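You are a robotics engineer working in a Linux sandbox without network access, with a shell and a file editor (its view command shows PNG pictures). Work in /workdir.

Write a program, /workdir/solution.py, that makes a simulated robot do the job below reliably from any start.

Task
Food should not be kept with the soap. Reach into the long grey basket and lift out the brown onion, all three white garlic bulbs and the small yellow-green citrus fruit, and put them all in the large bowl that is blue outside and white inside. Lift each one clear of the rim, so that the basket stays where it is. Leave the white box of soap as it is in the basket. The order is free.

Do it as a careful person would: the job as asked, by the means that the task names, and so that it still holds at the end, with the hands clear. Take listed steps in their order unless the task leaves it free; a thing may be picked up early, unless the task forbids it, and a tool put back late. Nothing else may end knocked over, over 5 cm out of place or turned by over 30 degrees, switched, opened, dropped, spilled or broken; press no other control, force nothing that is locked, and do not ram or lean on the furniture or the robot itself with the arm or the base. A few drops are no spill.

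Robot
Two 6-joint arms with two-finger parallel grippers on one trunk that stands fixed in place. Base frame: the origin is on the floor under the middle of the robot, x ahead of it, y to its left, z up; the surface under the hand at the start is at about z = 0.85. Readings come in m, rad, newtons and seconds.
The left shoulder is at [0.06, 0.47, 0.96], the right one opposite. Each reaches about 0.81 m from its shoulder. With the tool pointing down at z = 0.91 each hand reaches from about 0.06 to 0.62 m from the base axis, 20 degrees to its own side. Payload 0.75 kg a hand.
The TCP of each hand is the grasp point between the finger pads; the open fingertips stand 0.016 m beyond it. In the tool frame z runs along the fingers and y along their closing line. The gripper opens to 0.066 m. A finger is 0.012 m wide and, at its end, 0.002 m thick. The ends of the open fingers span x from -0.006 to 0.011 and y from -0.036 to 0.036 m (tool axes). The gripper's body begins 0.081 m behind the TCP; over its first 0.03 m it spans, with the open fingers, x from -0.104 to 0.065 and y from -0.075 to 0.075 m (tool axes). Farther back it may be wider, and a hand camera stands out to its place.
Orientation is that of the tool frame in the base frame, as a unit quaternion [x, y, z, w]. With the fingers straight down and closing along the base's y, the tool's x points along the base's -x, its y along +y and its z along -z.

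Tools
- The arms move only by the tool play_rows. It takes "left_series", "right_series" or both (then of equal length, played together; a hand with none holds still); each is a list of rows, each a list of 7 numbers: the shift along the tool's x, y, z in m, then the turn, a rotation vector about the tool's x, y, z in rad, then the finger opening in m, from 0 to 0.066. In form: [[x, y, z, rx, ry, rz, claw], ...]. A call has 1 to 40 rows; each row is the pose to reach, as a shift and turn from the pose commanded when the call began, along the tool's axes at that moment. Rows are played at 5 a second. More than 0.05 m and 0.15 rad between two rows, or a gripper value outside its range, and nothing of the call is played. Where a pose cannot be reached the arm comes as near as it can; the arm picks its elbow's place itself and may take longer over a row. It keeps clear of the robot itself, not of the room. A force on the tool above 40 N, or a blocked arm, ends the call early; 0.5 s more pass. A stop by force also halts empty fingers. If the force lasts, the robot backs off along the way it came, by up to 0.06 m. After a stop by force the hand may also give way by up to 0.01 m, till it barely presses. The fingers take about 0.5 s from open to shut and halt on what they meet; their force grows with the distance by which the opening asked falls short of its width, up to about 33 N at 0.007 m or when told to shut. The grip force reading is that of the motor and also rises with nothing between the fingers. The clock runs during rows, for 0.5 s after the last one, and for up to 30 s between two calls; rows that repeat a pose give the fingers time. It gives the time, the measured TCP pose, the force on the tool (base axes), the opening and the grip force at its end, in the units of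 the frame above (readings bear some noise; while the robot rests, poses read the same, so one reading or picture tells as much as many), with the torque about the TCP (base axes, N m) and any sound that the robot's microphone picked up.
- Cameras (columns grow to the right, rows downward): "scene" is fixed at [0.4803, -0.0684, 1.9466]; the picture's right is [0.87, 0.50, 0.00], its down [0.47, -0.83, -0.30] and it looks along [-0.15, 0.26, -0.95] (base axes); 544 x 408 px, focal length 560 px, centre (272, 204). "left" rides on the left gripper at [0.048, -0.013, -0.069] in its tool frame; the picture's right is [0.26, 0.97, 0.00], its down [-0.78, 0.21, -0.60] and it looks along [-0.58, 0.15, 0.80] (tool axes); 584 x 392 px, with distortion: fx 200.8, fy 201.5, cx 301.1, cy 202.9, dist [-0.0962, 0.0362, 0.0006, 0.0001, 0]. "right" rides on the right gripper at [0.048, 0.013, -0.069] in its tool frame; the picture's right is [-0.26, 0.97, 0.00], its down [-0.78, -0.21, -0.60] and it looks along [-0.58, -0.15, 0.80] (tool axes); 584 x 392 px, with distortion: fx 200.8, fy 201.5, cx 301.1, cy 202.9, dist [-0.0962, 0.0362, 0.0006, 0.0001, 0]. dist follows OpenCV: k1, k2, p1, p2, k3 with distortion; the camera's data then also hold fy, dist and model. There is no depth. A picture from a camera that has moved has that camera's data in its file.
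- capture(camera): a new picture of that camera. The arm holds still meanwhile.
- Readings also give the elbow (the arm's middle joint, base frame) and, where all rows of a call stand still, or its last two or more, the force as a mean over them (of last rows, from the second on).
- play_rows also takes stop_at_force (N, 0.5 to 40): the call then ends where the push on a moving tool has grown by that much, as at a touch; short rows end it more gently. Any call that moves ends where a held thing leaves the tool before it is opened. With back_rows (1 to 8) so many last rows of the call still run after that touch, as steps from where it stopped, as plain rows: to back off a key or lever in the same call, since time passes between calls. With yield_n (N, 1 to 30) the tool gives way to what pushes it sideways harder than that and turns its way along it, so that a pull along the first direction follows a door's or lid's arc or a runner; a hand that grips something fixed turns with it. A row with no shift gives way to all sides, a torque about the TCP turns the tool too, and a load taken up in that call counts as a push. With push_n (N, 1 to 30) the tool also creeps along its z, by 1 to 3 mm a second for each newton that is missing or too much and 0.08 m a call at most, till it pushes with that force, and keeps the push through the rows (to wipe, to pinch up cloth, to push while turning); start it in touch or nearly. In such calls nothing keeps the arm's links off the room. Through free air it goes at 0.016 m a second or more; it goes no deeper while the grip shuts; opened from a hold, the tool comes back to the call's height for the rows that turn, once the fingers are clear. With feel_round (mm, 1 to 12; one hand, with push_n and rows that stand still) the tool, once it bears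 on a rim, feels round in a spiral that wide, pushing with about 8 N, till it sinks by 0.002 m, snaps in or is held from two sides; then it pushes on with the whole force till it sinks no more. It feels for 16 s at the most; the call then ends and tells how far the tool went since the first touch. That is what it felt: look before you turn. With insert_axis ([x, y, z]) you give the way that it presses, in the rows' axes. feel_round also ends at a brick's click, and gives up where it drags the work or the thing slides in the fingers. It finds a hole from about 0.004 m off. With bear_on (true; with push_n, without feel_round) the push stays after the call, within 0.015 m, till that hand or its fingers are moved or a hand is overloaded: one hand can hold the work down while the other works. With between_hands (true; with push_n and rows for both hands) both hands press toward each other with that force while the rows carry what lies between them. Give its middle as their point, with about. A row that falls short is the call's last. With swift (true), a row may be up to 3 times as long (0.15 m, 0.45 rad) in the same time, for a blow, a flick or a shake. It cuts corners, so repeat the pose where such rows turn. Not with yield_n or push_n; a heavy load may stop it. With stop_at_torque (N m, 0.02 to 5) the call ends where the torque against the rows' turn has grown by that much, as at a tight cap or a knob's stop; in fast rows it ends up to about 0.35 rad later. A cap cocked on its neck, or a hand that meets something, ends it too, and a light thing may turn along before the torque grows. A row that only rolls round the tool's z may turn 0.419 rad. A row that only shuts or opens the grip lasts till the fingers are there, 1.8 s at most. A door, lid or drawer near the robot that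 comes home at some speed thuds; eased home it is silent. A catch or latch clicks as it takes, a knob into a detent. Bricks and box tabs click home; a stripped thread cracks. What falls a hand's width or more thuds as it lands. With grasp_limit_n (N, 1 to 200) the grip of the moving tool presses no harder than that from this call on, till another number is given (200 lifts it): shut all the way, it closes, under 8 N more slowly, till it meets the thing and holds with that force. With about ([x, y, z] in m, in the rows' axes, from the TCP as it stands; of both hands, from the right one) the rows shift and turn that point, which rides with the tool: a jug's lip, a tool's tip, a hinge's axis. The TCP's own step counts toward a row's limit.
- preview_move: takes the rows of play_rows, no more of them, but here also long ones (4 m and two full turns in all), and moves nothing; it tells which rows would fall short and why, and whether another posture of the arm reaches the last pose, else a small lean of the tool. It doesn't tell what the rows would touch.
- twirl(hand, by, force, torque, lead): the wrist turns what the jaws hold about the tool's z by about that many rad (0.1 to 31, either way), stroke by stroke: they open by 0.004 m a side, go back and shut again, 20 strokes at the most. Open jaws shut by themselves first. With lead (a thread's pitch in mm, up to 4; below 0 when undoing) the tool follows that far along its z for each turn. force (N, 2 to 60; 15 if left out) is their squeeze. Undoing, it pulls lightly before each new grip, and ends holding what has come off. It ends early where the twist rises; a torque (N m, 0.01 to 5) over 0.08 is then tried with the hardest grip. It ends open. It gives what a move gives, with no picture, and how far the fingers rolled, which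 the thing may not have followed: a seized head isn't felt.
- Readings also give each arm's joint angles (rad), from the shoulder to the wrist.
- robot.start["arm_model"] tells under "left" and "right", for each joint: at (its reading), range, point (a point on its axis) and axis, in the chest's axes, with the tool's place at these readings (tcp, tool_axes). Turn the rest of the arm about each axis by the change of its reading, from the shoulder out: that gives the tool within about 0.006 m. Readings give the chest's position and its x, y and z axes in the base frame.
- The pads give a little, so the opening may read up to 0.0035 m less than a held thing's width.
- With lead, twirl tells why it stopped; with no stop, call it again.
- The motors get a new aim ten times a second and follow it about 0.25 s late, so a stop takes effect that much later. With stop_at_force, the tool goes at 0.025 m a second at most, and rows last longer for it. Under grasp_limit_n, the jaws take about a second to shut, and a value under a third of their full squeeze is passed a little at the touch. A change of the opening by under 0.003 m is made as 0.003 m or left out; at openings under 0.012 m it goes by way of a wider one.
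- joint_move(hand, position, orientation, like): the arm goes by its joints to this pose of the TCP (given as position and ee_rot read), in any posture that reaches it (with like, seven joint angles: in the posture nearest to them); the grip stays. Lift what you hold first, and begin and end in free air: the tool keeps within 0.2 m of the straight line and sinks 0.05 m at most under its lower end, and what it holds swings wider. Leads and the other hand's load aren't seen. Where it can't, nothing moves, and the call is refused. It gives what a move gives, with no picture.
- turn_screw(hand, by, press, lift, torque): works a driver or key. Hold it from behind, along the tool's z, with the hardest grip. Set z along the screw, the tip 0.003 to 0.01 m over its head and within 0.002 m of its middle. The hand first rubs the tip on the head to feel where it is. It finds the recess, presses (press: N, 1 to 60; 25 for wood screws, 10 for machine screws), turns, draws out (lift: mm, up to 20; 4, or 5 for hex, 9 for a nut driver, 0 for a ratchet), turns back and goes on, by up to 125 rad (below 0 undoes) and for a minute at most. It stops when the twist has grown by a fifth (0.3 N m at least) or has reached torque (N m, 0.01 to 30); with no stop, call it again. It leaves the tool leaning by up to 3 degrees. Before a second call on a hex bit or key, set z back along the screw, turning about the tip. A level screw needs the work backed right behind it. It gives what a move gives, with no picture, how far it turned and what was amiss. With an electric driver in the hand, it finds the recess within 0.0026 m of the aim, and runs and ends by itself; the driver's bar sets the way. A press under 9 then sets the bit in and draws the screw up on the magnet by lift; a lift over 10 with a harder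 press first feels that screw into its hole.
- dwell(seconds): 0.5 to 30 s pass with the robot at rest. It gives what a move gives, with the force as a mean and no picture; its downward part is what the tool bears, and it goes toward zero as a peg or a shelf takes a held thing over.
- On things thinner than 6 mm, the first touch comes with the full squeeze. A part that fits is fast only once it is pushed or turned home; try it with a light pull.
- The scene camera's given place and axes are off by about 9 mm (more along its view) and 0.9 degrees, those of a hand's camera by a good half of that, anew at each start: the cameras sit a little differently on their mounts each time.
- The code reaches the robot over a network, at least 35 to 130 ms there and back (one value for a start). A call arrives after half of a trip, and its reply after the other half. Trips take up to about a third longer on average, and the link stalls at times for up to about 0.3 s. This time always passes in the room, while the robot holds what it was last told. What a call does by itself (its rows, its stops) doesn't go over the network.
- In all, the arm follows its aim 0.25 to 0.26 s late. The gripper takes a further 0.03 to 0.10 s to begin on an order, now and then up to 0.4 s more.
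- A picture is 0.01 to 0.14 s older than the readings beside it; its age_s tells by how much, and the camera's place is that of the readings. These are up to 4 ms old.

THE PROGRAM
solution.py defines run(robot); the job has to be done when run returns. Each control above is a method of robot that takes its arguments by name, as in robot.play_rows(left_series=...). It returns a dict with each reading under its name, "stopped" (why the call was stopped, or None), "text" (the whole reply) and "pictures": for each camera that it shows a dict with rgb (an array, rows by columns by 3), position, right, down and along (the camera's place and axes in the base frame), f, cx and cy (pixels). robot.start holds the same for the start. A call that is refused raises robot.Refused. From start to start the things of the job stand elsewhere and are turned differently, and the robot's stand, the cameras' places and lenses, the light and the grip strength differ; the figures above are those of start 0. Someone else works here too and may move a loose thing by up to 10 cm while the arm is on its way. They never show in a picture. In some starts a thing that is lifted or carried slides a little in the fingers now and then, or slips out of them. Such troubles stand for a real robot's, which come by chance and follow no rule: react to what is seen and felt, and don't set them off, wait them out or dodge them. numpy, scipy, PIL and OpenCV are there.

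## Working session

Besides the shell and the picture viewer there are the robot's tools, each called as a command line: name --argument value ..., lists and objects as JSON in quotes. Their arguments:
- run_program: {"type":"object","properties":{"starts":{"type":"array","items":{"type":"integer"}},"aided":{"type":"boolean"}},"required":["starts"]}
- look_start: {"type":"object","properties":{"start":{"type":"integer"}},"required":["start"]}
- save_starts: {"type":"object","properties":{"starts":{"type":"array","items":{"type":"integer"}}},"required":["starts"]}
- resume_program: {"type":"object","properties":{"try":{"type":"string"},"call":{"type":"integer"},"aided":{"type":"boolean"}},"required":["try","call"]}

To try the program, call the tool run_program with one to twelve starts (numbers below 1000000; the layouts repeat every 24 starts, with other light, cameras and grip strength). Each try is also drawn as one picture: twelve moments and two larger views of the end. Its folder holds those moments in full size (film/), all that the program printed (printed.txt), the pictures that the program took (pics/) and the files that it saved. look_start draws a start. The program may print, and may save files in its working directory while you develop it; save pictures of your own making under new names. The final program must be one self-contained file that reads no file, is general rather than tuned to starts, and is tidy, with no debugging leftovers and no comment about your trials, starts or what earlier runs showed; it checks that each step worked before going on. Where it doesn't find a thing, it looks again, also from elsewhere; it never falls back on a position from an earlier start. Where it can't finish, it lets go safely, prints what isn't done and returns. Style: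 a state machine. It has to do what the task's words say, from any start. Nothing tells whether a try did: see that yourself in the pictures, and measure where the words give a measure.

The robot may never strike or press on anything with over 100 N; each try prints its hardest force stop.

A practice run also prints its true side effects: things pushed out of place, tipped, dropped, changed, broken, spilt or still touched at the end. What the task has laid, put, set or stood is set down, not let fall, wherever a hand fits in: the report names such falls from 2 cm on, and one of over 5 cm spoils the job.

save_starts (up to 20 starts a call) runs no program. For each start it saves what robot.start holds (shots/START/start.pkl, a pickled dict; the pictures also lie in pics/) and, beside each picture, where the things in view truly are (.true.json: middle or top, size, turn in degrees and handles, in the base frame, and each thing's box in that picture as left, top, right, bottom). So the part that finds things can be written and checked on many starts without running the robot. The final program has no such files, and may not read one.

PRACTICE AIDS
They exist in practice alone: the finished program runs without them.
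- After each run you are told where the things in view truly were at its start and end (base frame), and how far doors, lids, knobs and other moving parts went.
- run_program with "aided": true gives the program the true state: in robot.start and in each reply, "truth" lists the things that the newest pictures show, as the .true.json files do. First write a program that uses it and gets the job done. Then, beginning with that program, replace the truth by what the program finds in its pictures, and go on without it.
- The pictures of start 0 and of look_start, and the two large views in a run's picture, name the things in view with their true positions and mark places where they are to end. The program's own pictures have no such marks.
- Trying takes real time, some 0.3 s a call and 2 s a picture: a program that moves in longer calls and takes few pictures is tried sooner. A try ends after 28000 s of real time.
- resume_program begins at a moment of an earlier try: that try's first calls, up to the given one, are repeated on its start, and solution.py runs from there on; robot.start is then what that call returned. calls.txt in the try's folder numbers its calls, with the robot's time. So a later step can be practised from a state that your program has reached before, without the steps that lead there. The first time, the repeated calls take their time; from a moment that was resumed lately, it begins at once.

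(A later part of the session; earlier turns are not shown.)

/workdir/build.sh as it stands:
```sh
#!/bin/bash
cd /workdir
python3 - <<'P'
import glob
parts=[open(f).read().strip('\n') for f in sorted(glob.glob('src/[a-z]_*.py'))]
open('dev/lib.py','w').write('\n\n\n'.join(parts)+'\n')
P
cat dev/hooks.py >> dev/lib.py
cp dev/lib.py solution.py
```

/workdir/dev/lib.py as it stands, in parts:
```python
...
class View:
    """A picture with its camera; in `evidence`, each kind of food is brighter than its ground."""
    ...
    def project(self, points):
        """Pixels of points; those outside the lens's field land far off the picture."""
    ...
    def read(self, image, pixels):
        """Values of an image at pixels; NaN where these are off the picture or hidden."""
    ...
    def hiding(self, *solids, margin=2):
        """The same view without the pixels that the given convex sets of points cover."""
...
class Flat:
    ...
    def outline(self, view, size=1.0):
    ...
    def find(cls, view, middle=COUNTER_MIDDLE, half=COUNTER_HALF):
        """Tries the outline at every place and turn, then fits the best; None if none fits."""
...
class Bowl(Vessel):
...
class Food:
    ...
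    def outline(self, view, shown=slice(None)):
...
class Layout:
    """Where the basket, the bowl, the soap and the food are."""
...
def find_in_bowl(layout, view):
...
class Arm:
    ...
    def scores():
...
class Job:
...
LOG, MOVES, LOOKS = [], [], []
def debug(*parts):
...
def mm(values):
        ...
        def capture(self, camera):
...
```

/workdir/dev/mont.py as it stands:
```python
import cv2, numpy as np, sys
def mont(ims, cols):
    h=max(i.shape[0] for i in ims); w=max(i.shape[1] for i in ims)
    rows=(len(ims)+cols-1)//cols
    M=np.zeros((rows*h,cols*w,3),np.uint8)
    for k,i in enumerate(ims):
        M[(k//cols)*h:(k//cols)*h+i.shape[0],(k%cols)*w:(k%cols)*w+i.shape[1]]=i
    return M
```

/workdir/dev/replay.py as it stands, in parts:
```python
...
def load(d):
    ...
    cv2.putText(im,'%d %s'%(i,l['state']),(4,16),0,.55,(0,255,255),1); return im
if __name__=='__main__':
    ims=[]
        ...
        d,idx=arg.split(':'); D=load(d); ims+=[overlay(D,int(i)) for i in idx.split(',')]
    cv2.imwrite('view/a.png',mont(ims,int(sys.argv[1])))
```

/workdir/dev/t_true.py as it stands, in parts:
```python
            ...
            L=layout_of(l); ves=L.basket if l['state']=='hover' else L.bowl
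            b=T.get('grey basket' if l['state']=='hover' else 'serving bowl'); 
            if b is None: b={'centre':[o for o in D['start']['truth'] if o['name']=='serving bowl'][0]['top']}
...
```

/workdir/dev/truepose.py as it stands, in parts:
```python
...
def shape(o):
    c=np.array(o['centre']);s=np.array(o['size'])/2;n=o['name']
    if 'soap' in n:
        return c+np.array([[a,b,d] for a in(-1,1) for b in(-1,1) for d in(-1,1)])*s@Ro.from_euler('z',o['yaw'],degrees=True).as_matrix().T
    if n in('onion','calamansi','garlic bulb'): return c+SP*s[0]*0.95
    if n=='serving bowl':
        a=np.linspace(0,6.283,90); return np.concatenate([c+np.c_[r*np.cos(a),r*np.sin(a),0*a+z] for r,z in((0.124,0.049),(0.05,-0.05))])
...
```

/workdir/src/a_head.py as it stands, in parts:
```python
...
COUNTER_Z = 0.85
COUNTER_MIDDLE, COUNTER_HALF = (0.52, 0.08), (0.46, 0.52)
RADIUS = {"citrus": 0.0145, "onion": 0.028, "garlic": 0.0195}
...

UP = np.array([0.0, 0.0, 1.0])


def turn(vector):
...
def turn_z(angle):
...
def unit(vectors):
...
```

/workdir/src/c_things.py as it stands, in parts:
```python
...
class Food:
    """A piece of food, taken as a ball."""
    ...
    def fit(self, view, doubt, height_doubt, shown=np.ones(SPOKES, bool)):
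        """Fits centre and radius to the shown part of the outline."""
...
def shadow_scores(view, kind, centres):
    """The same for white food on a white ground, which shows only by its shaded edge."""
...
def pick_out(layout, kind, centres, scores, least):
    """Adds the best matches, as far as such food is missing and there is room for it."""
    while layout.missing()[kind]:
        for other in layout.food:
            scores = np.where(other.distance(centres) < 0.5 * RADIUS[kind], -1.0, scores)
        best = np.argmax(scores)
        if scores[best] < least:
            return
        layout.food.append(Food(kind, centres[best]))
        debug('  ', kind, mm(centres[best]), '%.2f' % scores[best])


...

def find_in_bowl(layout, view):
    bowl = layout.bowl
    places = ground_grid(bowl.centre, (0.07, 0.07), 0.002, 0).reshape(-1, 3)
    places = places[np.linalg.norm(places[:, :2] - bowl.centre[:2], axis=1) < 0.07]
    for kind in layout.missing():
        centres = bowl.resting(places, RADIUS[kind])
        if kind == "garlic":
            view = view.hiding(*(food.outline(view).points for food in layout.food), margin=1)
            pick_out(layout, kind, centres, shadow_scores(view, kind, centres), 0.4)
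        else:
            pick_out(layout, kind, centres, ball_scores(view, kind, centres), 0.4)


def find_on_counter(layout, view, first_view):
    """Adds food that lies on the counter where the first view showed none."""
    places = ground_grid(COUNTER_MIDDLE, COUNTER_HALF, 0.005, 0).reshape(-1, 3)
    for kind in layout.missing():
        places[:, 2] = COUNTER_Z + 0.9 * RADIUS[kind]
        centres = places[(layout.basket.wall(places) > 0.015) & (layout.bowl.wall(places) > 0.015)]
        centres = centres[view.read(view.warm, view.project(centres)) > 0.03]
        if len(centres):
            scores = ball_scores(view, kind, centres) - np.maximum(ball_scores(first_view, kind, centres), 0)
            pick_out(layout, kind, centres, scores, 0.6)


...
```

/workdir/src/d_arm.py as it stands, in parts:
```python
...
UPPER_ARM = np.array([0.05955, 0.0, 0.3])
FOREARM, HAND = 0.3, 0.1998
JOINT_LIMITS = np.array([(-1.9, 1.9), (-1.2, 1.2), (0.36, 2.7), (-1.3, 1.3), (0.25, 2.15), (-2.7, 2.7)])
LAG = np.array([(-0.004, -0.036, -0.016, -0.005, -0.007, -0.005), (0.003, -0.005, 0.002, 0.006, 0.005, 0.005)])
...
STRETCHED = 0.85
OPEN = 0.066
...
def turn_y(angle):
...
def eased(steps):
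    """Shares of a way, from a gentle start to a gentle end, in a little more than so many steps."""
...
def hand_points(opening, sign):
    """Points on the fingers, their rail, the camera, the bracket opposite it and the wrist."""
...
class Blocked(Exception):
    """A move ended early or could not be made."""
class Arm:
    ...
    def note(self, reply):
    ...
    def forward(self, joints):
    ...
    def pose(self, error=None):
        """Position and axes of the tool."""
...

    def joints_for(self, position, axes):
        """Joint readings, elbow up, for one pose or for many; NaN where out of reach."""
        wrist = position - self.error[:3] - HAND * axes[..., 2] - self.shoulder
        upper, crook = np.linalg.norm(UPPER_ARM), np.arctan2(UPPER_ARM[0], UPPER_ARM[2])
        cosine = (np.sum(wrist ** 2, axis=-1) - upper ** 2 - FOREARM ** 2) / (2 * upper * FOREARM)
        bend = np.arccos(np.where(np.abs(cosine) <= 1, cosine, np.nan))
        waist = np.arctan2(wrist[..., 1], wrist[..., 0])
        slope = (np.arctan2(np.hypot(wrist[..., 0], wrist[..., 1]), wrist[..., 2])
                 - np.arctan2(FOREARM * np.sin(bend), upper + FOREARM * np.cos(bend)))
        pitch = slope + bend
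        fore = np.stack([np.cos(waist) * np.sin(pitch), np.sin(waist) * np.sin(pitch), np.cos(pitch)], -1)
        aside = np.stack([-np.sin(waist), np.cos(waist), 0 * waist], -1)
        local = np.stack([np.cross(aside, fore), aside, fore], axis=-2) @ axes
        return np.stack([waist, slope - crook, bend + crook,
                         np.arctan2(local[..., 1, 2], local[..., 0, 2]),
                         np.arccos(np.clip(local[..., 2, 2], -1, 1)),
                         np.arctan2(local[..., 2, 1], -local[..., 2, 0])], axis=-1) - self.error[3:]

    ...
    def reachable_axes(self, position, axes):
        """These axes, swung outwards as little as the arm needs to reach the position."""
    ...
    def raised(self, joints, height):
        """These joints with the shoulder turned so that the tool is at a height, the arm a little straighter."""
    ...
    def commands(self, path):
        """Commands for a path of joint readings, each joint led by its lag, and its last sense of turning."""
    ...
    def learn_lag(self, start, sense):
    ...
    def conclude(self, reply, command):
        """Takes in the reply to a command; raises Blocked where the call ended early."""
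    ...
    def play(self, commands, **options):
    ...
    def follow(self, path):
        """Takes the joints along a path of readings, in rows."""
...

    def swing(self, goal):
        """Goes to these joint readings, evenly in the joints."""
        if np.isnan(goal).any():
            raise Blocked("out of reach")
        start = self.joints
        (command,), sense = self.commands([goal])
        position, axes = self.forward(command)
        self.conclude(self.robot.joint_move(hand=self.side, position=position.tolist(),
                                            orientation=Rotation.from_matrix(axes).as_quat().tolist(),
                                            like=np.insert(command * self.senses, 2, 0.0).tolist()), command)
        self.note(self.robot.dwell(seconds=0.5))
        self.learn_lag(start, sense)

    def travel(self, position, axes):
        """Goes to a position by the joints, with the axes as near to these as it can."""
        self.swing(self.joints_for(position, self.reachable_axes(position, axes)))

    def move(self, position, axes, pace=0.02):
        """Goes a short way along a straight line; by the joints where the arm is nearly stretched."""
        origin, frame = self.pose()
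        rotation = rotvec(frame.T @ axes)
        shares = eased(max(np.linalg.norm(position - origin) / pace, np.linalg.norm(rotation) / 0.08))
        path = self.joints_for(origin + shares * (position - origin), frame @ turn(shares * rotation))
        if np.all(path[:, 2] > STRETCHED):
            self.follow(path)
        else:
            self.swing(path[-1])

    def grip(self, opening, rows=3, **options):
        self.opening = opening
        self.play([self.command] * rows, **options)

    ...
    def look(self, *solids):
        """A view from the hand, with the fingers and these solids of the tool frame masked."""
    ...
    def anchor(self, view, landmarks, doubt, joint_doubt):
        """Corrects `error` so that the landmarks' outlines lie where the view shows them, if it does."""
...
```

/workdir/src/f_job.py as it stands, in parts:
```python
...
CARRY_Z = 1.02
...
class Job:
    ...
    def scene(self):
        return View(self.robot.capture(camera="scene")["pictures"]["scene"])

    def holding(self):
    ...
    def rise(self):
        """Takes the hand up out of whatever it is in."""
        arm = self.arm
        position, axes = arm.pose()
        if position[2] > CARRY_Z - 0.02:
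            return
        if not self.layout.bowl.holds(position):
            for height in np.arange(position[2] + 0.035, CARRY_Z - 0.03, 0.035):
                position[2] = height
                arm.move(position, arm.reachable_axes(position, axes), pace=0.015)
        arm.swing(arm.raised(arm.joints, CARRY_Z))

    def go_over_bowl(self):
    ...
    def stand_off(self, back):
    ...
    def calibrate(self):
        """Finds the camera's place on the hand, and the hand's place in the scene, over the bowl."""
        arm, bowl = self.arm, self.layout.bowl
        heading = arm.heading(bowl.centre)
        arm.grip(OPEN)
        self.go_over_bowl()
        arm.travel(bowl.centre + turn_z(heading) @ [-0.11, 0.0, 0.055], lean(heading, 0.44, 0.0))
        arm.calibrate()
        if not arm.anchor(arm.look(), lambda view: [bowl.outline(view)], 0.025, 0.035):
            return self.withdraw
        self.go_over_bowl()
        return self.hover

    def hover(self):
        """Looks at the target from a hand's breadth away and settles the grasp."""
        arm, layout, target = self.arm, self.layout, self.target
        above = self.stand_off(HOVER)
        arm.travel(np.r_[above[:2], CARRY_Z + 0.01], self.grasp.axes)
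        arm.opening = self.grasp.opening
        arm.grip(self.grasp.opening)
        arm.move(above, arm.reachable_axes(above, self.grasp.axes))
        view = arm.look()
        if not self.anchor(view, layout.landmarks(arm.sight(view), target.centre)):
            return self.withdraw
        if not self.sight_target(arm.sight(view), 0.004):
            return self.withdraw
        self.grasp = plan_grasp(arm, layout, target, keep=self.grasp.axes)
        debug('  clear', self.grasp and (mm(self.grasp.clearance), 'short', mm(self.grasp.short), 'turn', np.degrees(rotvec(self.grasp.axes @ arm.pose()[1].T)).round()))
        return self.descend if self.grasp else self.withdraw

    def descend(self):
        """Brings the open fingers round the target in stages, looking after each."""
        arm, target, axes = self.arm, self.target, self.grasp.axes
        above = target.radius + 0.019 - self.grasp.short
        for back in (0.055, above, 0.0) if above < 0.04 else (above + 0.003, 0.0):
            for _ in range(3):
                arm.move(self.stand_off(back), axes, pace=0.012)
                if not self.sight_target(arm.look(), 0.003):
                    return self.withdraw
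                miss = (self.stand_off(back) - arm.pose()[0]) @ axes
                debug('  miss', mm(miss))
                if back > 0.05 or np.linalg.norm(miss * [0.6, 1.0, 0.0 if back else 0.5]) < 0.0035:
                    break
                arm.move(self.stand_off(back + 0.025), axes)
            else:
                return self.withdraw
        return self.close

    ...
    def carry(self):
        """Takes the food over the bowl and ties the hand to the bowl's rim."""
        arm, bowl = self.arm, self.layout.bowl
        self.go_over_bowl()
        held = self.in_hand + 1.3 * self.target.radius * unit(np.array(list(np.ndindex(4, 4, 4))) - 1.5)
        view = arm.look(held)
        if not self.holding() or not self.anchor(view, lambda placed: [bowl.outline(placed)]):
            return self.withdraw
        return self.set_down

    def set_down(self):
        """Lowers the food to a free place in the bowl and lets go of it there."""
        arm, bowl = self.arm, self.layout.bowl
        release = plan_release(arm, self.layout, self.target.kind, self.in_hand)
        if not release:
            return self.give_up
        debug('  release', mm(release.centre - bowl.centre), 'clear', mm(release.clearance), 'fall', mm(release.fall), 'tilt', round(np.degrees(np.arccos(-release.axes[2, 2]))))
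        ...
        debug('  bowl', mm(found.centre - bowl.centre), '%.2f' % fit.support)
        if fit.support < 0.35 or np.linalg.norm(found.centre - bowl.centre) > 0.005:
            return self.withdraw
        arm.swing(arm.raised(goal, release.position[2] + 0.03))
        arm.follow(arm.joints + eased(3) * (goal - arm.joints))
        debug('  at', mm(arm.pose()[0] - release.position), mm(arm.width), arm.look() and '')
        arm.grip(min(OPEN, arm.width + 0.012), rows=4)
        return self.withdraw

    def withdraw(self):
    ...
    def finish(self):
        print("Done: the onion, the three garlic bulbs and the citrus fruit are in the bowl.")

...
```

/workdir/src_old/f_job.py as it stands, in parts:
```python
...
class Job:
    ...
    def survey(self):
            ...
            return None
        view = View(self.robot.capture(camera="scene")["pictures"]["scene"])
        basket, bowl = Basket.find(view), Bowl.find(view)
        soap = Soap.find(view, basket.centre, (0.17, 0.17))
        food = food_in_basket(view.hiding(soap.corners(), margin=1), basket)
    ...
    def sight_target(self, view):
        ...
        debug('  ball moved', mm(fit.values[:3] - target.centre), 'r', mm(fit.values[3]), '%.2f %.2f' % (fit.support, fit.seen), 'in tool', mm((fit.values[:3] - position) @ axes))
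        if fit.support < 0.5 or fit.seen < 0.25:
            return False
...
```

```bash
cd /workdir; python3 - <<'P'
def sub(path, old, new, count=1):
    s=open(path).read(); assert old in s, (path, old); open(path,'w').write(s.replace(old,new,count))
p='src/d_arm.py'
sub(p,"(0.36, 2.7)","(0.42, 2.7)")
s=open(p).read()
a=s.index("    def swing("); b=s.index("    def travel(")
s=s[:a]+'''    def ease(self, goal, pace=0.02):
        """Goes gently to these joint readings, evenly in the joints."""
        distance = np.linalg.norm(self.forward(goal)[0] - self.forward(self.joints)[0])
        self.follow(self.joints + eased(distance / pace) * (goal - self.joints))

    def swing(self, goal):
        """Goes briskly to these joint readings and lets the arm settle."""
        if np.isnan(goal).any():
            raise Blocked("out of reach")
        start = self.joints
        (command,), sense = self.commands([goal])
        position, axes = self.forward(command)
        try:
            reply = self.robot.joint_move(hand=self.side, position=position.tolist(),
                                          orientation=Rotation.from_matrix(axes).as_quat().tolist(),
                                          like=np.insert(command * self.senses, 2, 0.0).tolist())
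        except self.robot.Refused:
            debug('  refused', goal.round(2))
            self.ease(goal)
            return
        self.conclude(reply, command)
        self.note(self.robot.dwell(seconds=0.5))
        self.learn_lag(start, sense)

    def insist(self, action):
        """Repeats an action that is stopped while the arm is stretched, where friction reads as force."""
        for _ in range(3):
            try:
                return action()
            except Blocked:
                debug('  insist')
                if self.joints[2] > STRETCHED:
                    raise
        return action()

'''+s[b:]
s=s.replace('''        self.opening = opening
        self.play([self.command] * rows, **options)''','''        """Moves the fingers while the joints rest in the middle of their friction."""
        self.opening = opening
        self.play([self.joints + self.lag.mean(axis=0)] * rows, **options)''')
s=s.replace('''        """Goes a short way along a straight line; by the joints where the arm is nearly stretched."""''','''        """Goes a short way along a straight line."""''')
s=s.replace('''        if np.all(path[:, 2] > STRETCHED):
            self.follow(path)
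        else:
            self.swing(path[-1])
''','''        if np.isnan(path[-1]).any():
            raise Blocked("out of reach")
        self.follow(path[np.isfinite(path[:, 2])])
''')
open(p,'w').write(s)
p='src/f_job.py'
sub(p,'''                arm.move(position, arm.reachable_axes(position, axes), pace=0.015)
        arm.swing(arm.raised(arm.joints, CARRY_Z))
''','''                arm.insist(lambda: arm.move(position, arm.reachable_axes(position, axes), pace=0.015))
        arm.insist(lambda: arm.ease(arm.raised(arm.joints, CARRY_Z)))
''')
sub(p,'''        if not arm.anchor(arm.look(), lambda view: [bowl.outline(view)], 0.025, 0.035):
            return self.withdraw
        self.go_over_bowl()
        return self.hover
''','''        self.go_over_bowl()
        anchored = arm.anchor(arm.look(), lambda view: [bowl.outline(view)], 0.025, 0.035)
        return self.hover if anchored else self.withdraw
''')
sub(p,'''        arm.opening = self.grasp.opening
        arm.grip(self.grasp.opening)
        arm.move(above, arm.reachable_axes(above, self.grasp.axes))
''','''        arm.opening = self.grasp.opening
        arm.insist(lambda: arm.move(above, arm.reachable_axes(above, self.grasp.axes)))
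''')
sub(p,'''                arm.move(self.stand_off(back), axes, pace=0.012)
''','''                arm.insist(lambda: arm.move(self.stand_off(back), axes, pace=0.012))
''')
sub(p,'''        arm.swing(arm.raised(goal, release.position[2] + 0.03))
        arm.follow(arm.joints + eased(3) * (goal - arm.joints))
        debug('  at', mm(arm.pose()[0] - release.position), mm(arm.width), arm.look() and '')
        arm.grip(min(OPEN, arm.width + 0.012), rows=4)
        return self.withdraw
''','''        arm.insist(lambda: arm.ease(arm.raised(goal, release.position[2] + 0.03)))
        opening = min(OPEN, arm.width + 0.012)

        def let_go():
            arm.ease(goal, pace=0.01)
            debug('  at', mm(arm.pose()[0] - release.position), mm(arm.width), arm.look() and '')
            arm.grip(opening, rows=4)

        arm.insist(let_go)
        return self.withdraw
''')
sub('src/a_head.py','COUNTER_MIDDLE, COUNTER_HALF = (0.52, 0.08), (0.46, 0.52)','COUNTER_MIDDLE, COUNTER_HALF = (0.58, 0.08), (0.38, 0.5)')
P
./build.sh; cat > dev/t_inbowl.py <<'E'
from replay import *
KIND={'onion':'onion','garlic bulb':'garlic','calamansi':'citrus'}
def cases(d):
    D=load(d); prev=None
    for i,l in enumerate(D['looks']):
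        if l['camera']=='scene' and l['state']=='survey' and l['truth']:
            T=l['truth']; b=[o for o in T if o['name']=='serving bowl' and 'top' in o]
            if not b: continue
            inside=[(KIND[o['name']],np.array(o['centre'])-[*b[0]['top'][:2],0]) for o in T if o['name'] in KIND and np.linalg.norm(np.subtract(o['centre'],b[0]['top'])[:2])<.11]
            if inside: yield i,l,inside
if __name__=='__main__':
  ims=[]
  for d in sys.argv[1:]:
    out=[]; bowl=None
    for i,l,inside in cases(d):
        v=View(l['pic']); bowl=Bowl.find(v); L=Layout(bowl=bowl); lib.LOG.clear(); find_in_bowl(L,v)
        sc=[x.split()[-1] for x in lib.LOG]; r=[]
        left=list(inside)
        for f,s in zip(L.food,sc):
            e=[np.linalg.norm((f.centre-bowl.centre-c)[:2]) if k==f.kind else 9 for k,c in left] or [9]
            if min(e)<.015: left.pop(int(np.argmin(e))); r.append('%s%s/%.0f'%(f.kind[0],s,min(e)*1e3))
            else: r.append('FALSE%s%s'%(f.kind[0],s))
        r+=['MISS'+k[0] for k,c in left]; out.append('%d:'%i+' '.join(r))
        if left or len(inside)==5:
            c=v.project(bowl.centre-[0,0,.08]).astype(int); im=cv2.resize(np.asarray(l['pic']['rgb'])[c[1]-50:c[1]+50,c[0]-50:c[0]+50,::-1],(300,300),interpolation=cv2.INTER_CUBIC)
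            for f in L.food:
                for p in v.project(f.outline(v).points[::3]): cv2.circle(im,tuple(((p-c+50.5)*3).astype(int)),1,(0,0,255),-1)
            ims.append(im)
    print(d[4:],' | '.join(out))
  if ims: cv2.imwrite('view/a.png',mont(ims[:15],5))
E
python3 dev/t_inbowl.py 012_start2 012_start11 012_start20 009_start2 009_start20; grep -n "^--\|garlic \[" runs/012_start2/debug.txt | tail -42 | cut -c1-50 | tr '\n' ';'
```

```text
start2 10:c0.99/1 FALSEg0.53 | 18:c0.99/1 g1.00/10 FALSEg0.52 FALSEg0.44 | 26:c0.99/1 g1.00/6 g1.00/9 FALSEg0.57 | 34:c0.99/2 g1.00/7 g1.00/3 g1.00/8 | 36:c0.99/2 g1.00/7 g1.00/3 g1.00/8 | 38:c0.99/2 g1.00/7 g1.00/3 g1.00/8 | 40:c0.99/2 g1.00/7 g1.00/3 g1.00/8 | 47:c0.99/2 o0.99/4 g1.00/5 g1.00/8 g1.00/8 | 49:c0.99/2 o0.99/4 g1.00/5 g1.00/8 g1.00/8 | 51:c0.99/2 o0.99/4 g1.00/3 g1.00/8 g1.00/8 | 53:c0.99/2 o0.99/4 g1.00/3 g1.00/8 g1.00/8 | 55:c0.99/2 o0.99/4 g1.00/3 g1.00/8 g1.00/8 | 57:c0.99/2 o0.99/4 g1.00/5 g1.00/8 g1.00/8 | 59:c0.99/2 o0.99/4 g1.00/5 g1.00/8 g1.00/8 | 61:c0.99/2 o0.99/4 g1.00/5 g1.00/8 g1.00/8 | 63:c0.99/2 o0.99/4 g1.00/5 g1.00/8 g1.00/8 | 65:c0.99/2 o0.99/4 g1.00/3 g1.00/8 g1.00/8 | 67:c0.99/2 o0.99/4 g1.00/7 g1.00/8 g1.00/8 | 69:c0.99/2 o1.00/4 g1.00/5 g1.00/8 g1.00/8
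start11 11:c0.92/2 FALSEg0.48 | 19:c0.83/1 g0.99/7 FALSEg0.46 | 27:c0.64/1 g1.00/5 g0.99/7 FALSEg0.44 | 35:c0.66/1 g1.00/5 g1.00/7 g1.00/7 | 36:c0.66/1 g1.00/5 g1.00/5 g1.00/7 | 43:c0.72/1 o1.00/6 g1.00/6 g1.00/4 g1.00/7
start20 10:c0.92/2 FALSEg0.40 | 20:c0.91/2 g1.00/7 FALSEg0.61 FALSEg0.59 | 28:c0.93/0 g1.00/6 g0.96/5 FALSEg0.59 | 36:c0.93/0 g1.00/3 g1.00/6 g0.98/13 | 43:c0.97/3 o0.96/4 g1.00/4 g1.00/7 g0.90/3
start2 8:c0.99/0 FALSEg0.56 | 14:c0.99/0 FALSEg0.56 | 20:c0.99/0 FALSEg0.56 | 26:c0.99/0 FALSEg0.56 | 32:c0.99/0 o0.99/8 FALSEg0.60 FALSEg0.42 FALSEg0.42 | 38:c0.99/2 o0.99/8 g1.00/5 FALSEg0.52 FALSEg0.48 | 44:c0.99/2 o0.99/8 g1.00/5 FALSEg0.50 FALSEg0.47 | 52:c0.99/3 o0.82/4 g1.00/14 g1.00/5 FALSEg0.71
start20 11:c0.96/2 | 17:c0.81/2 o0.95/8 FALSEg0.65 FALSEg0.49 FALSEg0.47 | 26:c0.82/2 o0.95/8 FALSEg0.64 FALSEg0.50 FALSEg0.42
324:   garlic [210.0, 440.0, 867.6] 0.63;325:   garlic [215.0, 585.0, 867.6] 0.62;328:-- choose;330:-- hover;334:-- withdraw;335:-- survey;337:   garlic [210.0, 510.0, 867.6] 0.71;338:   garlic [210.0, 440.0, 867.6] 0.64;341:   garlic [617.1, 118.9, 877.5] 1.00;342:-- choose;344:-- hover;348:-- withdraw;349:-- survey;351:   garlic [210.0, 515.0, 867.6] 0.72;352:   garlic [210.0, 440.0, 867.6] 0.63;355:   garlic [617.1, 118.9, 877.5] 1.00;356:-- choose;358:-- hover;362:-- withdraw;363:-- survey;365:   garlic [210.0, 505.0, 867.6] 0.71;366:   garlic [210.0, 435.0, 867.6] 0.62;367:   garlic [215.0, 585.0, 867.6] 0.61;370:-- choose;372:-- hover;376:-- withdraw;377:-- survey;379:   garlic [210.0, 510.0, 867.6] 0.72;380:   garlic [210.0, 440.0, 867.6] 0.63;383:   garlic [617.1, 116.9, 877.5] 1.00;384:-- choose;386:-- hover;390:-- withdraw;391:-- survey;393:   garlic [210.0, 510.0, 867.6] 0.71;394:   garlic [210.0, 445.0, 867.6] 0.62;397:   garlic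 [617.0, 118.9, 877.5] 1.00;398:-- choose;400:-- hover;404:-- withdraw;405:-- survey;406:-- give_up;
```

View /workdir/view/a.png

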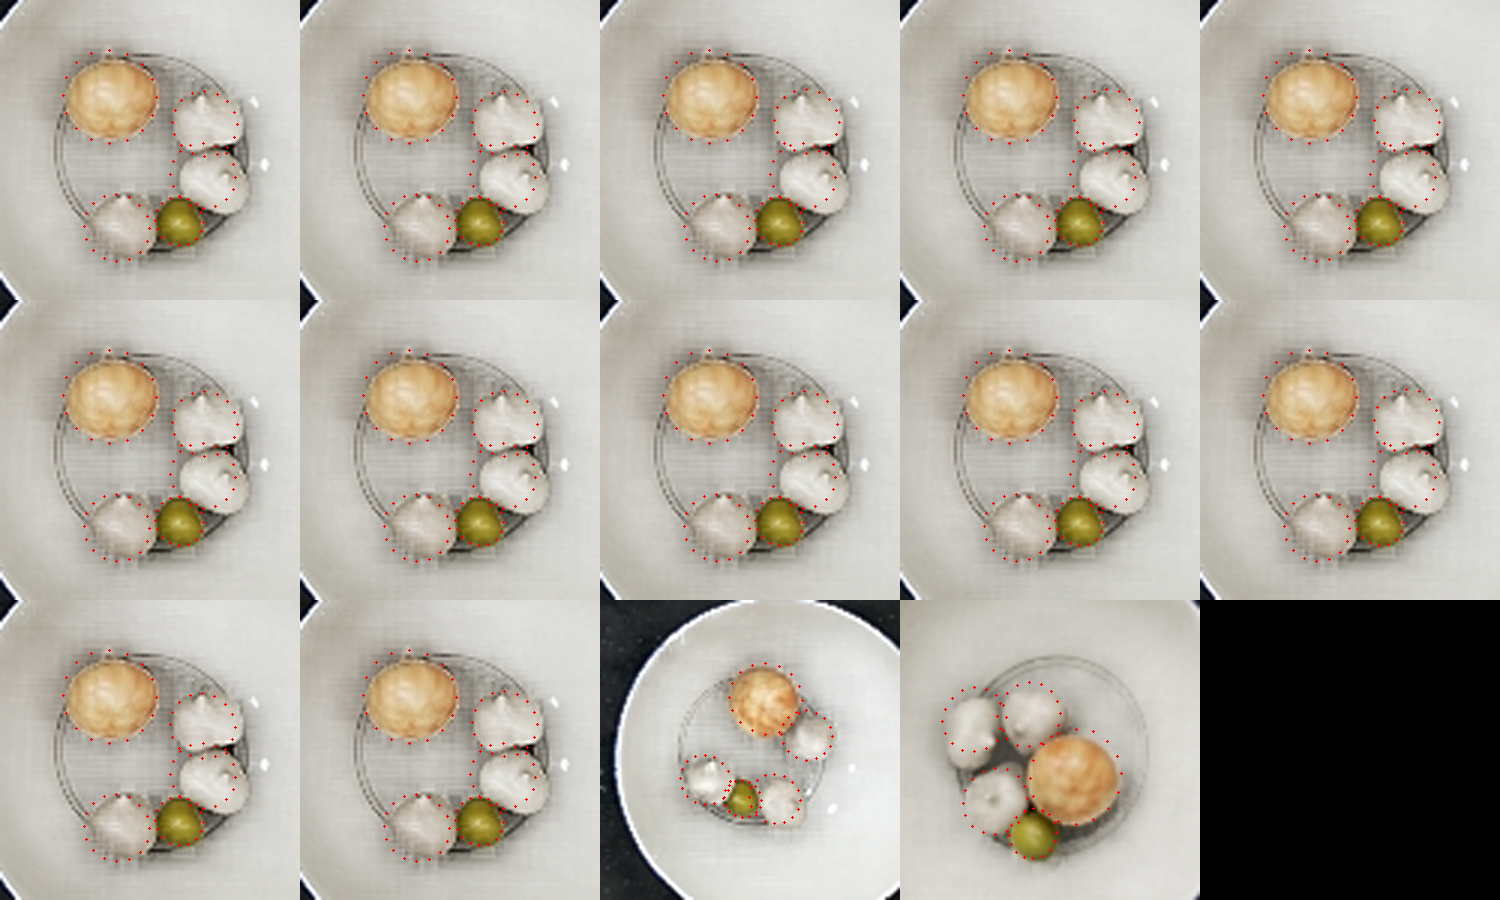

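```bash
cd /workdir; python3 - <<'P'
def sub(path, old, new, count=1):
    s=open(path).read(); assert old in s, (path, old); open(path,'w').write(s.replace(old,new,count))
p='src/c_things.py'
sub(p,'''        layout.food.append(Food(kind, centres[best]))
        debug('  ', kind, mm(centres[best]), '%.2f' % scores[best])
''','''        near = np.linalg.norm(centres - centres[best], axis=1) < 0.7 * RADIUS[kind]
        layout.food.append(Food(kind, centres[near & (scores > scores[best] - 0.03)].mean(axis=0)))
        debug('  ', kind, mm(layout.food[-1].centre), '%.2f' % scores[best])
''')
sub(p,"shadow_scores(view, kind, centres), 0.4)","shadow_scores(view, kind, centres), 0.8)")
sub(p,"pick_out(layout, kind, centres, scores, 0.6)","pick_out(layout, kind, centres, scores, 0.7)")
sub(p,'''        find_on_counter(layout, view, first_view)
        find_in_bowl(layout, view)
''','''        find_in_bowl(layout, view)
        find_on_counter(layout, view, first_view)
''')
p='src/d_arm.py'
sub(p,'''    def joints_for(''','''    def solids(self):
        """Convex sets of points round the upper arm, the forearm and the hand."""
        position, axes = self.pose()
        elbow = self.shoulder + turn_z(self.joints[0]) @ turn_y(self.joints[1]) @ UPPER_ARM
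        wrist = position - HAND * axes[:, 2]
        links = [np.r_[start + 0.06 * BALL, end + 0.06 * BALL] for start, end in ((self.shoulder, elbow), (elbow, wrist))]
        return [*links, position + hand_points(OPEN, self.sign) @ axes.T]

    def joints_for(''')
sub('src/a_head.py','UP = np.array([0.0, 0.0, 1.0])\n','UP = np.array([0.0, 0.0, 1.0])\nBALL = np.array([np.divide(p, np.linalg.norm(p)) for p in np.array(list(np.ndindex(4, 4, 4))) - 1.5])\n')
p='src/f_job.py'
sub(p,'''        return View(self.robot.capture(camera="scene")["pictures"]["scene"])
''','''        view = View(self.robot.capture(camera="scene")["pictures"]["scene"])
        return view.hiding(*(solid for arm in self.arms for solid in arm.solids()))
''')
sub(p,'''        held = self.in_hand + 1.3 * self.target.radius * unit(np.array(list(np.ndindex(4, 4, 4))) - 1.5)
        view = arm.look(held)
''','''        view = arm.look(self.in_hand + 1.3 * self.target.radius * BALL)
''')
sub(p,"if fit.support < 0.35 or","if fit.support < 0.5 or")
P
./build.sh; python3 dev/t_inbowl.py 012_start11 012_start20; cat > dev/brief.py <<'E'
import sys,re,glob
for d in sys.argv[1:]:
  for f in sorted(glob.glob(f'runs/{d}*/debug.txt')):
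    out=[];st=''
    for l in open(f).read().split('\n'):
        w=l.split()
        if l.startswith('--'):
            prev,st=st,w[1]
            if st in('search','give_up','finish'): out.append(st.upper())
            if st=='withdraw' and prev!='set_down': out.append('<%s>'%prev.upper())
        elif w and w[0] in('left','right'): out.append('\n  '+w[0][0].upper()+w[1][0])
        elif 'anchor' in l: out.append('a'+w[1][1:]+'/%.0f'%max(abs(float(x)) for x in re.findall(r'-?[\d.]+',l.split('[')[1])))
        elif 'miss' in l: out.append('m'+','.join('%.0f'%float(x) for x in re.findall(r'-?[\d.]+',l)))
        elif l.startswith('  width') and st=='close': out.append('w%.0f'%float(w[1]))
        elif 'release' in l: out.append('c%.0f f%.0f t%s'%(float(w[5]),float(w[7]),w[9]))
        elif l.startswith('  at'): out.append('at'+','.join('%.0f'%float(x) for x in re.findall(r'-?[\d.]+',l)))
        elif 'TROUBLE' in l: out.append('TROUBLE('+' '.join(x for x in w[1:12] if x not in('the','hand):','(left','(right'))[:40]+')')
        elif 'insist' in l or 'refused' in l: out.append(w[0].upper())
        elif l.startswith('calibrate'): out.append('cal'+w[-1][1:])
    print(f.split('/')[1],' '.join(out))
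E
```

```text
start11 11:c0.92/1 | 19:c0.83/1 g0.99/5 | 27:c0.64/1 g1.00/2 g0.99/4 | 35:c0.66/1 g1.00/2 g1.00/4 g1.00/3 | 36:c0.66/1 g1.00/3 g1.00/4 g1.00/3 | 43:c0.72/0 o1.00/5 g1.00/4 g1.00/4 g1.00/3
start20 10:c0.92/1 | 20:c0.91/1 g1.00/3 | 28:c0.93/1 g1.00/3 g0.96/4 | 36:c0.93/1 g1.00/4 g1.00/3 g0.98/13 | 43:c0.97/2 o0.96/5 g1.00/3 g1.00/3 g0.90/3
```

run_program --starts '[4,6,7,14,18,22]' --aided true

```text
start 4: the program ran to its end; ended at 200 s after 164 calls; force stops 3, the hardest at 40 N; side effects: none; picture: runs/015_start4/film.png
truly, at the start (base frame, m): onion middle [0.336, -0.098, 0.88], turned -93.0 degrees; serving bowl top [0.635, 0.062, 0.858], turned -142.0 degrees; garlic bulb middle [0.309, 0.129, 0.869], turned 1.0 degrees; garlic bulb middle [0.301, 0.058, 0.87], turned -92.0 degrees; garlic bulb middle [0.36, 0.087, 0.871], turned -40.0 degrees; calamansi middle [0.352, -0.031, 0.867], turned -90.0 degrees; grey basket middle [0.33, -0.001, 0.885], turned -90.0 degrees; laundry soap box middle [0.295, -0.041, 0.884], turned -90.0 degrees; serving bowl middle [0.635, 0.062, 0.9], turned -142.0 degrees
truly, at the end (base frame, m): onion middle [0.625, 0.066, 0.886], turned 99.0 degrees; serving bowl top [0.635, 0.062, 0.858], turned -142.0 degrees; garlic bulb middle [0.665, 0.101, 0.875], turned -56.0 degrees; garlic bulb middle [0.629, 0.023, 0.874], turned -107.0 degrees; garlic bulb middle [0.674, 0.059, 0.875], turned -64.0 degrees; calamansi middle [0.668, 0.03, 0.871], turned -111.0 degrees; grey basket middle [0.33, -0.001, 0.885], turned -90.0 degrees
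truly, parts that move: right pan cupboard door turns from 0 (shut) to 90 (open) degrees: 0 at the start, 0 to 0 on the way, 0 at the end
carry: stopped in row 5 (left hand): the force on the tool passed its limit at 40 N (the readings are from after the stop); the commanded pose is now the measured one
Done: the onion, the three garlic bulbs and the citrus fruit are in the bowl.

start 6: the program ran to its end; ended at 193 s after 157 calls; force stops 0; side effects: garlic bulb was let fall 2 cm into its place; garlic bulb was let fall 2 cm into its place; garlic bulb was let fall 2 cm into its place; picture: runs/015_start6/film.png
truly, at the start (base frame, m): onion middle [0.4, 0.053, 0.88], turned -93.0 degrees; serving bowl top [0.655, 0.036, 0.858], turned -117.0 degrees; garlic bulb middle [0.373, 0.28, 0.869], turned 1.0 degrees; garlic bulb middle [0.365, 0.209, 0.87], turned -92.0 degrees; garlic bulb middle [0.424, 0.238, 0.871], turned -40.0 degrees; calamansi middle [0.416, 0.12, 0.867], turned -90.0 degrees; grey basket middle [0.394, 0.15, 0.885], turned -90.0 degrees; laundry soap box middle [0.359, 0.11, 0.884], turned -90.0 degrees
truly, at the end (base frame, m): onion middle [0.614, 0.038, 0.878], turned -75.0 degrees; serving bowl top [0.655, 0.036, 0.858], turned -117.0 degrees; garlic bulb middle [0.644, 0.068, 0.873], turned -175.0 degrees; garlic bulb middle [0.673, -0.003, 0.875], turned -136.0 degrees; garlic bulb middle [0.704, 0.038, 0.878], turned -52.0 degrees; calamansi middle [0.67, 0.035, 0.871], turned -176.0 degrees; grey basket middle [0.394, 0.149, 0.885], turned -90.0 degrees; laundry soap box middle [0.358, 0.11, 0.884], turned -91.0 degrees
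Done: the onion, the three garlic bulbs and the citrus fruit are in the bowl.

start 7: the program ran to its end; ended at 205 s after 158 calls; force stops 1, the hardest at 40 N; side effects: none; picture: runs/015_start7/film.png
truly, at the start (base frame, m): onion middle [0.386, -0.083, 0.88], turned -93.0 degrees; serving bowl top [0.682, 0.095, 0.858], turned 78.0 degrees; garlic bulb middle [0.359, 0.144, 0.869], turned 1.0 degrees; garlic bulb middle [0.351, 0.073, 0.87], turned -92.0 degrees; garlic bulb middle [0.41, 0.102, 0.871], turned -40.0 degrees; calamansi middle [0.402, -0.016, 0.867], turned -90.0 degrees; grey basket middle [0.38, 0.014, 0.885], turned -90.0 degrees; laundry soap box middle [0.345, -0.026, 0.884], turned -90.0 degrees
truly, at the end (base frame, m): onion middle [0.659, 0.05, 0.894], turned 57.0 degrees; serving bowl top [0.682, 0.095, 0.858], turned 78.0 degrees; garlic bulb middle [0.724, 0.077, 0.875], turned 44.0 degrees; garlic bulb middle [0.693, 0.1, 0.874], turned -57.0 degrees; garlic bulb middle [0.722, 0.124, 0.879], turned -69.0 degrees; calamansi middle [0.693, 0.066, 0.872], turned -24.0 degrees; grey basket middle [0.38, 0.014, 0.885], turned -90.0 degrees
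truly, parts that move: food waste caddy lid turns from 0 (shut) to 108 (open) degrees: -0 at the start, -0 to -0 on the way, -0 at the end; right pan cupboard door turns from 0 (shut) to 90 (open) degrees: 0 at the start, 0 to 0 on the way, 0 at the end
Done: the onion, the three garlic bulbs and the citrus fruit are in the bowl.

start 14: the program ran to its end; ended at 188 s after 157 calls; force stops 0; side effects: garlic bulb was let fall 2 cm into its place; picture: runs/015_start14/film.png
truly, at the start (base frame, m): onion middle [0.436, 0.012, 0.88], turned -93.0 degrees; serving bowl top [0.679, 0.061, 0.858], turned 18.0 degrees; garlic bulb middle [0.409, 0.239, 0.869], turned 1.0 degrees; garlic bulb middle [0.401, 0.168, 0.87], turned -92.0 degrees; garlic bulb middle [0.46, 0.197, 0.871], turned -40.0 degrees; calamansi middle [0.452, 0.079, 0.867], turned -90.0 degrees; grey basket middle [0.43, 0.109, 0.885], turned -90.0 degrees; laundry soap box middle [0.395, 0.069, 0.884], turned -90.0 degrees
truly, at the end (base frame, m): onion middle [0.72, 0.08, 0.887], turned -96.0 degrees; serving bowl top [0.679, 0.061, 0.858], turned 18.0 degrees; garlic bulb middle [0.682, 0.056, 0.874], turned 29.0 degrees; garlic bulb middle [0.644, 0.029, 0.872], turned -70.0 degrees; garlic bulb middle [0.679, 0.013, 0.872], turned -47.0 degrees; calamansi middle [0.718, 0.038, 0.871], turned -61.0 degrees; grey basket middle [0.43, 0.109, 0.885], turned -90.0 degrees
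truly, parts that move: right pan cupboard door turns from 0 (shut) to 90 (open) degrees: 0 at the start, 0 to 0 on the way, 0 at the end; left pan cupboard door turns from 0 (shut) to 90 (open) degrees: 0 at the start, 0 to 0 on the way, 0 at the end
Done: the onion, the three garlic bulbs and the citrus fruit are in the bowl.

start 18: the program ran to its end; ended at 655 s after 483 calls; force stops 0; side effects: none; picture: runs/015_start18/film.png
truly, at the start (base frame, m): onion middle [0.336, -0.116, 0.88], turned -93.0 degrees; serving bowl top [0.611, 0.001, 0.858], turned 159.0 degrees; garlic bulb middle [0.309, 0.111, 0.869], turned 1.0 degrees; garlic bulb middle [0.301, 0.04, 0.87], turned -92.0 degrees; garlic bulb middle [0.36, 0.069, 0.871], turned -40.0 degrees; calamansi middle [0.352, -0.05, 0.867], turned -90.0 degrees; grey basket middle [0.33, -0.019, 0.885], turned -90.0 degrees; laundry soap box middle [0.295, -0.059, 0.884], turned -90.0 degrees; serving bowl middle [0.611, 0.001, 0.9], turned 159.0 degrees
truly, at the end (base frame, m): onion middle [0.336, -0.116, 0.88], turned -93.0 degrees; serving bowl top [0.611, 0.001, 0.858], turned 159.0 degrees; garlic bulb middle [0.309, 0.111, 0.869], turned 1.0 degrees; garlic bulb middle [0.301, 0.04, 0.87], turned -92.0 degrees; garlic bulb middle [0.36, 0.069, 0.871], turned -40.0 degrees; calamansi middle [0.352, -0.05, 0.867], turned -90.0 degrees; grey basket middle [0.33, -0.019, 0.885], turned -90.0 degrees; laundry soap box middle [0.295, -0.059, 0.884], turned -90.0 degrees
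truly, parts that move: food waste caddy lid turns from 0 (shut) to 108 (open) degrees: -0 at the start, -0 to -0 on the way, -0 at the end
Not done; not seen in the bowl: citrus, onion, garlic, garlic, garlic

start 22: the program ran to its end; ended at 196 s after 167 calls; force stops 1, the hardest at 40 N; side effects: onion was let fall 2 cm into its place; picture: runs/015_start22/film.png
truly, at the start (base frame, m): onion middle [0.336, -0.158, 0.88], turned -93.0 degrees; serving bowl top [0.623, 0.005, 0.858], turned 15.0 degrees; garlic bulb middle [0.309, 0.069, 0.869], turned 1.0 degrees; garlic bulb middle [0.301, -0.002, 0.87], turned -92.0 degrees; garlic bulb middle [0.36, 0.027, 0.871], turned -40.0 degrees; calamansi middle [0.352, -0.092, 0.867], turned -90.0 degrees; grey basket middle [0.33, -0.061, 0.885], turned -90.0 degrees; laundry soap box middle [0.295, -0.101, 0.884], turned -90.0 degrees; serving bowl middle [0.623, 0.005, 0.9], turned 15.0 degrees
truly, at the end (base frame, m): onion middle [0.609, 0.037, 0.885], turned 164.0 degrees; serving bowl top [0.623, 0.005, 0.858], turned 15.0 degrees; garlic bulb middle [0.676, 0.013, 0.878], turned 25.0 degrees; garlic bulb middle [0.662, -0.026, 0.877], turned -140.0 degrees; garlic bulb middle [0.625, -0.014, 0.877], turned -63.0 degrees; calamansi middle [0.648, 0.045, 0.871], turned -112.0 degrees; grey basket middle [0.33, -0.061, 0.885], turned -90.0 degrees; laundry soap box middle [0.295, -0.101, 0.884], turned -90.0 degrees
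Done: the onion, the three garlic bulbs and the citrus fruit are in the bowl.
```

```bash
cd /workdir; python3 dev/brief.py 015 | cut -c1-260 | awk '/start18/{c=5} c!=1||/start/{print} c>1{c--} /start2/{c=0}'; python3 dev/moved.py $(ls runs | grep 015); python3 dev/replay.py 3 015_start18:0,1,2,3,4,5; head -20 runs/015_start18/debug.txt
```

```text
015_start14 
  Lc cal.92 a.95/7 a.68/3 m4,4,0 m-0,0,2 m-1,-0,4 w27 a.93/3 c4 f15 t56 at2,-1,5,27 
  Lg a.79/4 m-0,0,-1 m1,-0,-0 m2,-0,2 w40 a.94/5 c3 f21 t53 at-1,0,0,40 
  Lg a.64/2 m2,1,4 m1,-0,4 m-0,-1,2 w40 a.95/3 c5 f27 t56 at1,1,-2,40 
  Lg a.67/2 m-1,-1,-0 m0,-1,-0 m0,1,-1 w41 a.93/3 c5 f25 t56 at-1,0,3,41 
  Lo a.81/2 m-0,-1,0 m1,-1,1 w55 a.96/2 c4 f25 t52 at-1,-1,-2,55 FINISH
015_start18 SEARCH 
  Lg cal.89 a.96/32 a.43/9 a.42/5 <HOVER> SEARCH 
  Rg cal.50 a.81/29 a.48/11 a.48/18 <HOVER> SEARCH 
  Lg a.32/14 a.33/29 <HOVER> SEARCH 
015_start22 
  Rc cal.83 a.96/24 a.81/4 m1,0,2 m0,-1,2 m-1,-2,-0 w27 a.91/5 c4 f15 t53 at-1,-1,-4,27 
  Lg cal.99 a.95/18 a.81/4 m-0,3,6 m-1,2,4 m0,2,1 w40 a.89/2 c5 f7 t56 at-1,-1,-4,39 INSIST 
  Lg a.68/2 m1,1,1 m-0,1,-0 m-1,2,5 w40 a.85/3 c5 f15 t45 at1,0,-2,39 
  Lg a.87/6 m3,-2,-13 m1,0,-0 m-2,-0,2 w41 a.83/4 c5 f21 t53 at-2,1,-7,40 
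  Ro a.93/6 m0,1,1 m-0,1,3 w56 a.90/5 c5 f25 t53 at2,0,8,56 FINISH
015_start4 
  Lc cal.95 a.90/15 a.75/7 m-1,-1,-1 m-0,0,0 m0,-0,-0 w27 a.97/6 c8 f2 t47 at-0,0,-2,27 
  Lg a.80/5 m-2,1,-0 m-1,-0,-0 m0,1,0 w39 a.96/5 c4 f2 t40 at0,1,2,39 INSIST 
  Lg a.72/4 m2,-1,0 m1,1,2 m-3,-1,2 w40 a.98/5 c6 f11 t42 at0,-2,0,40 
  Lg a.86/7 m0,1,-10 m-1,0,1 m1,-0,1 w41 a.91/7 c4 f13 t45 at-1,3,-2,40 
  Lo a.90/4 m-0,-0,3 m4,2,1 w55 REFUSED TROUBLE(stopped in row 5 force on tool) <CARRY> a.93/4 c3 f14 t32 at1,-2,10,55 INSIST FINISH
015_start6 
  Lc cal.97 a.84/9 a.85/7 m-0,2,4 m-0,1,8 m-0,1,-0 w27 a.92/5 c7 f21 t56 at-1,0,-6,27 
  Lg a.87/6 m1,1,-1 m1,0,-0 m2,-0,0 w40 a.00/5 c4 f24 t56 at-1,-1,-4,39 
  Lg a.76/4 m2,-0,-0 m0,-0,1 m-0,-1,1 w40 a.91/5 c6 f29 t60 at0,-0,-1,40 
  Lg a.95/7 m-1,2,-8 m-0,1,-0 m0,-0,1 w40 a.98/8 c5 f30 t47 at-1,-0,-4,40 
  Lo a.97/3 m1,-2,-6 m0,-1,-1 w54 a.95/4 c8 f33 t60 at0,0,1,54 FINISH
015_start7 
  Lc cal.96 a.00/14 a.76/4 m2,1,3 m0,1,3 m-1,-2,-3 w27 a.95/4 c5 f11 t56 at-0,-0,-3,27 
  Lg a.80/4 m1,0,0 m1,0,0 m2,-0,-0 w39 a.88/2 c4 f10 t45 at-2,-0,-3,39 
  Lg a.66/2 m1,-1,-2 m2,0,-0 m-0,-1,1 w40 a.87/2 c4 f26 t52 at-3,0,-8,40 
  Lg a.74/5 m2,-3,-9 m2,0,0 m-1,-1,3 w41 a.89/4 c4 f26 t64 at-1,-2,2,41 INSIST 
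  Lo a.86/6 m-3,0,5 m5,-0,-1 w55 REFUSED a.88/6 c4 f24 t56 at-0,2,-6,55 FINISH
015_start14 
015_start18 
015_start22 
015_start4 
015_start6 38 carry onion: basket [0.0, -2.0, 0.0]
015_start7 
-- begin
-- survey
  [look 0]
-- search
  [look 1]
  [look 2]
  [look 3]
   garlic [327.2, 76.8, 871.6] 0.90
-- choose
left garlic clear 7.5
-- calibrate
  [look 4]
calibrate [-4.7, 5.3, 3.9, -1.9, -0.7, 1.2] 0.89
  [look 5]
  anchor 0.96 0.71 [-32.5, -5.5, 0.7] [-0.2 -2.7 -1.8]
-- hover
  [look 6]
  anchor 0.43 0.54 [-2.4, 3.7, 8.6] [-0.5 -0.4 -0.2]
  anchor 0.42 0.48 [2.2, 4.9, 0.1] [0.  0.1 0.6]
-- withdraw
```

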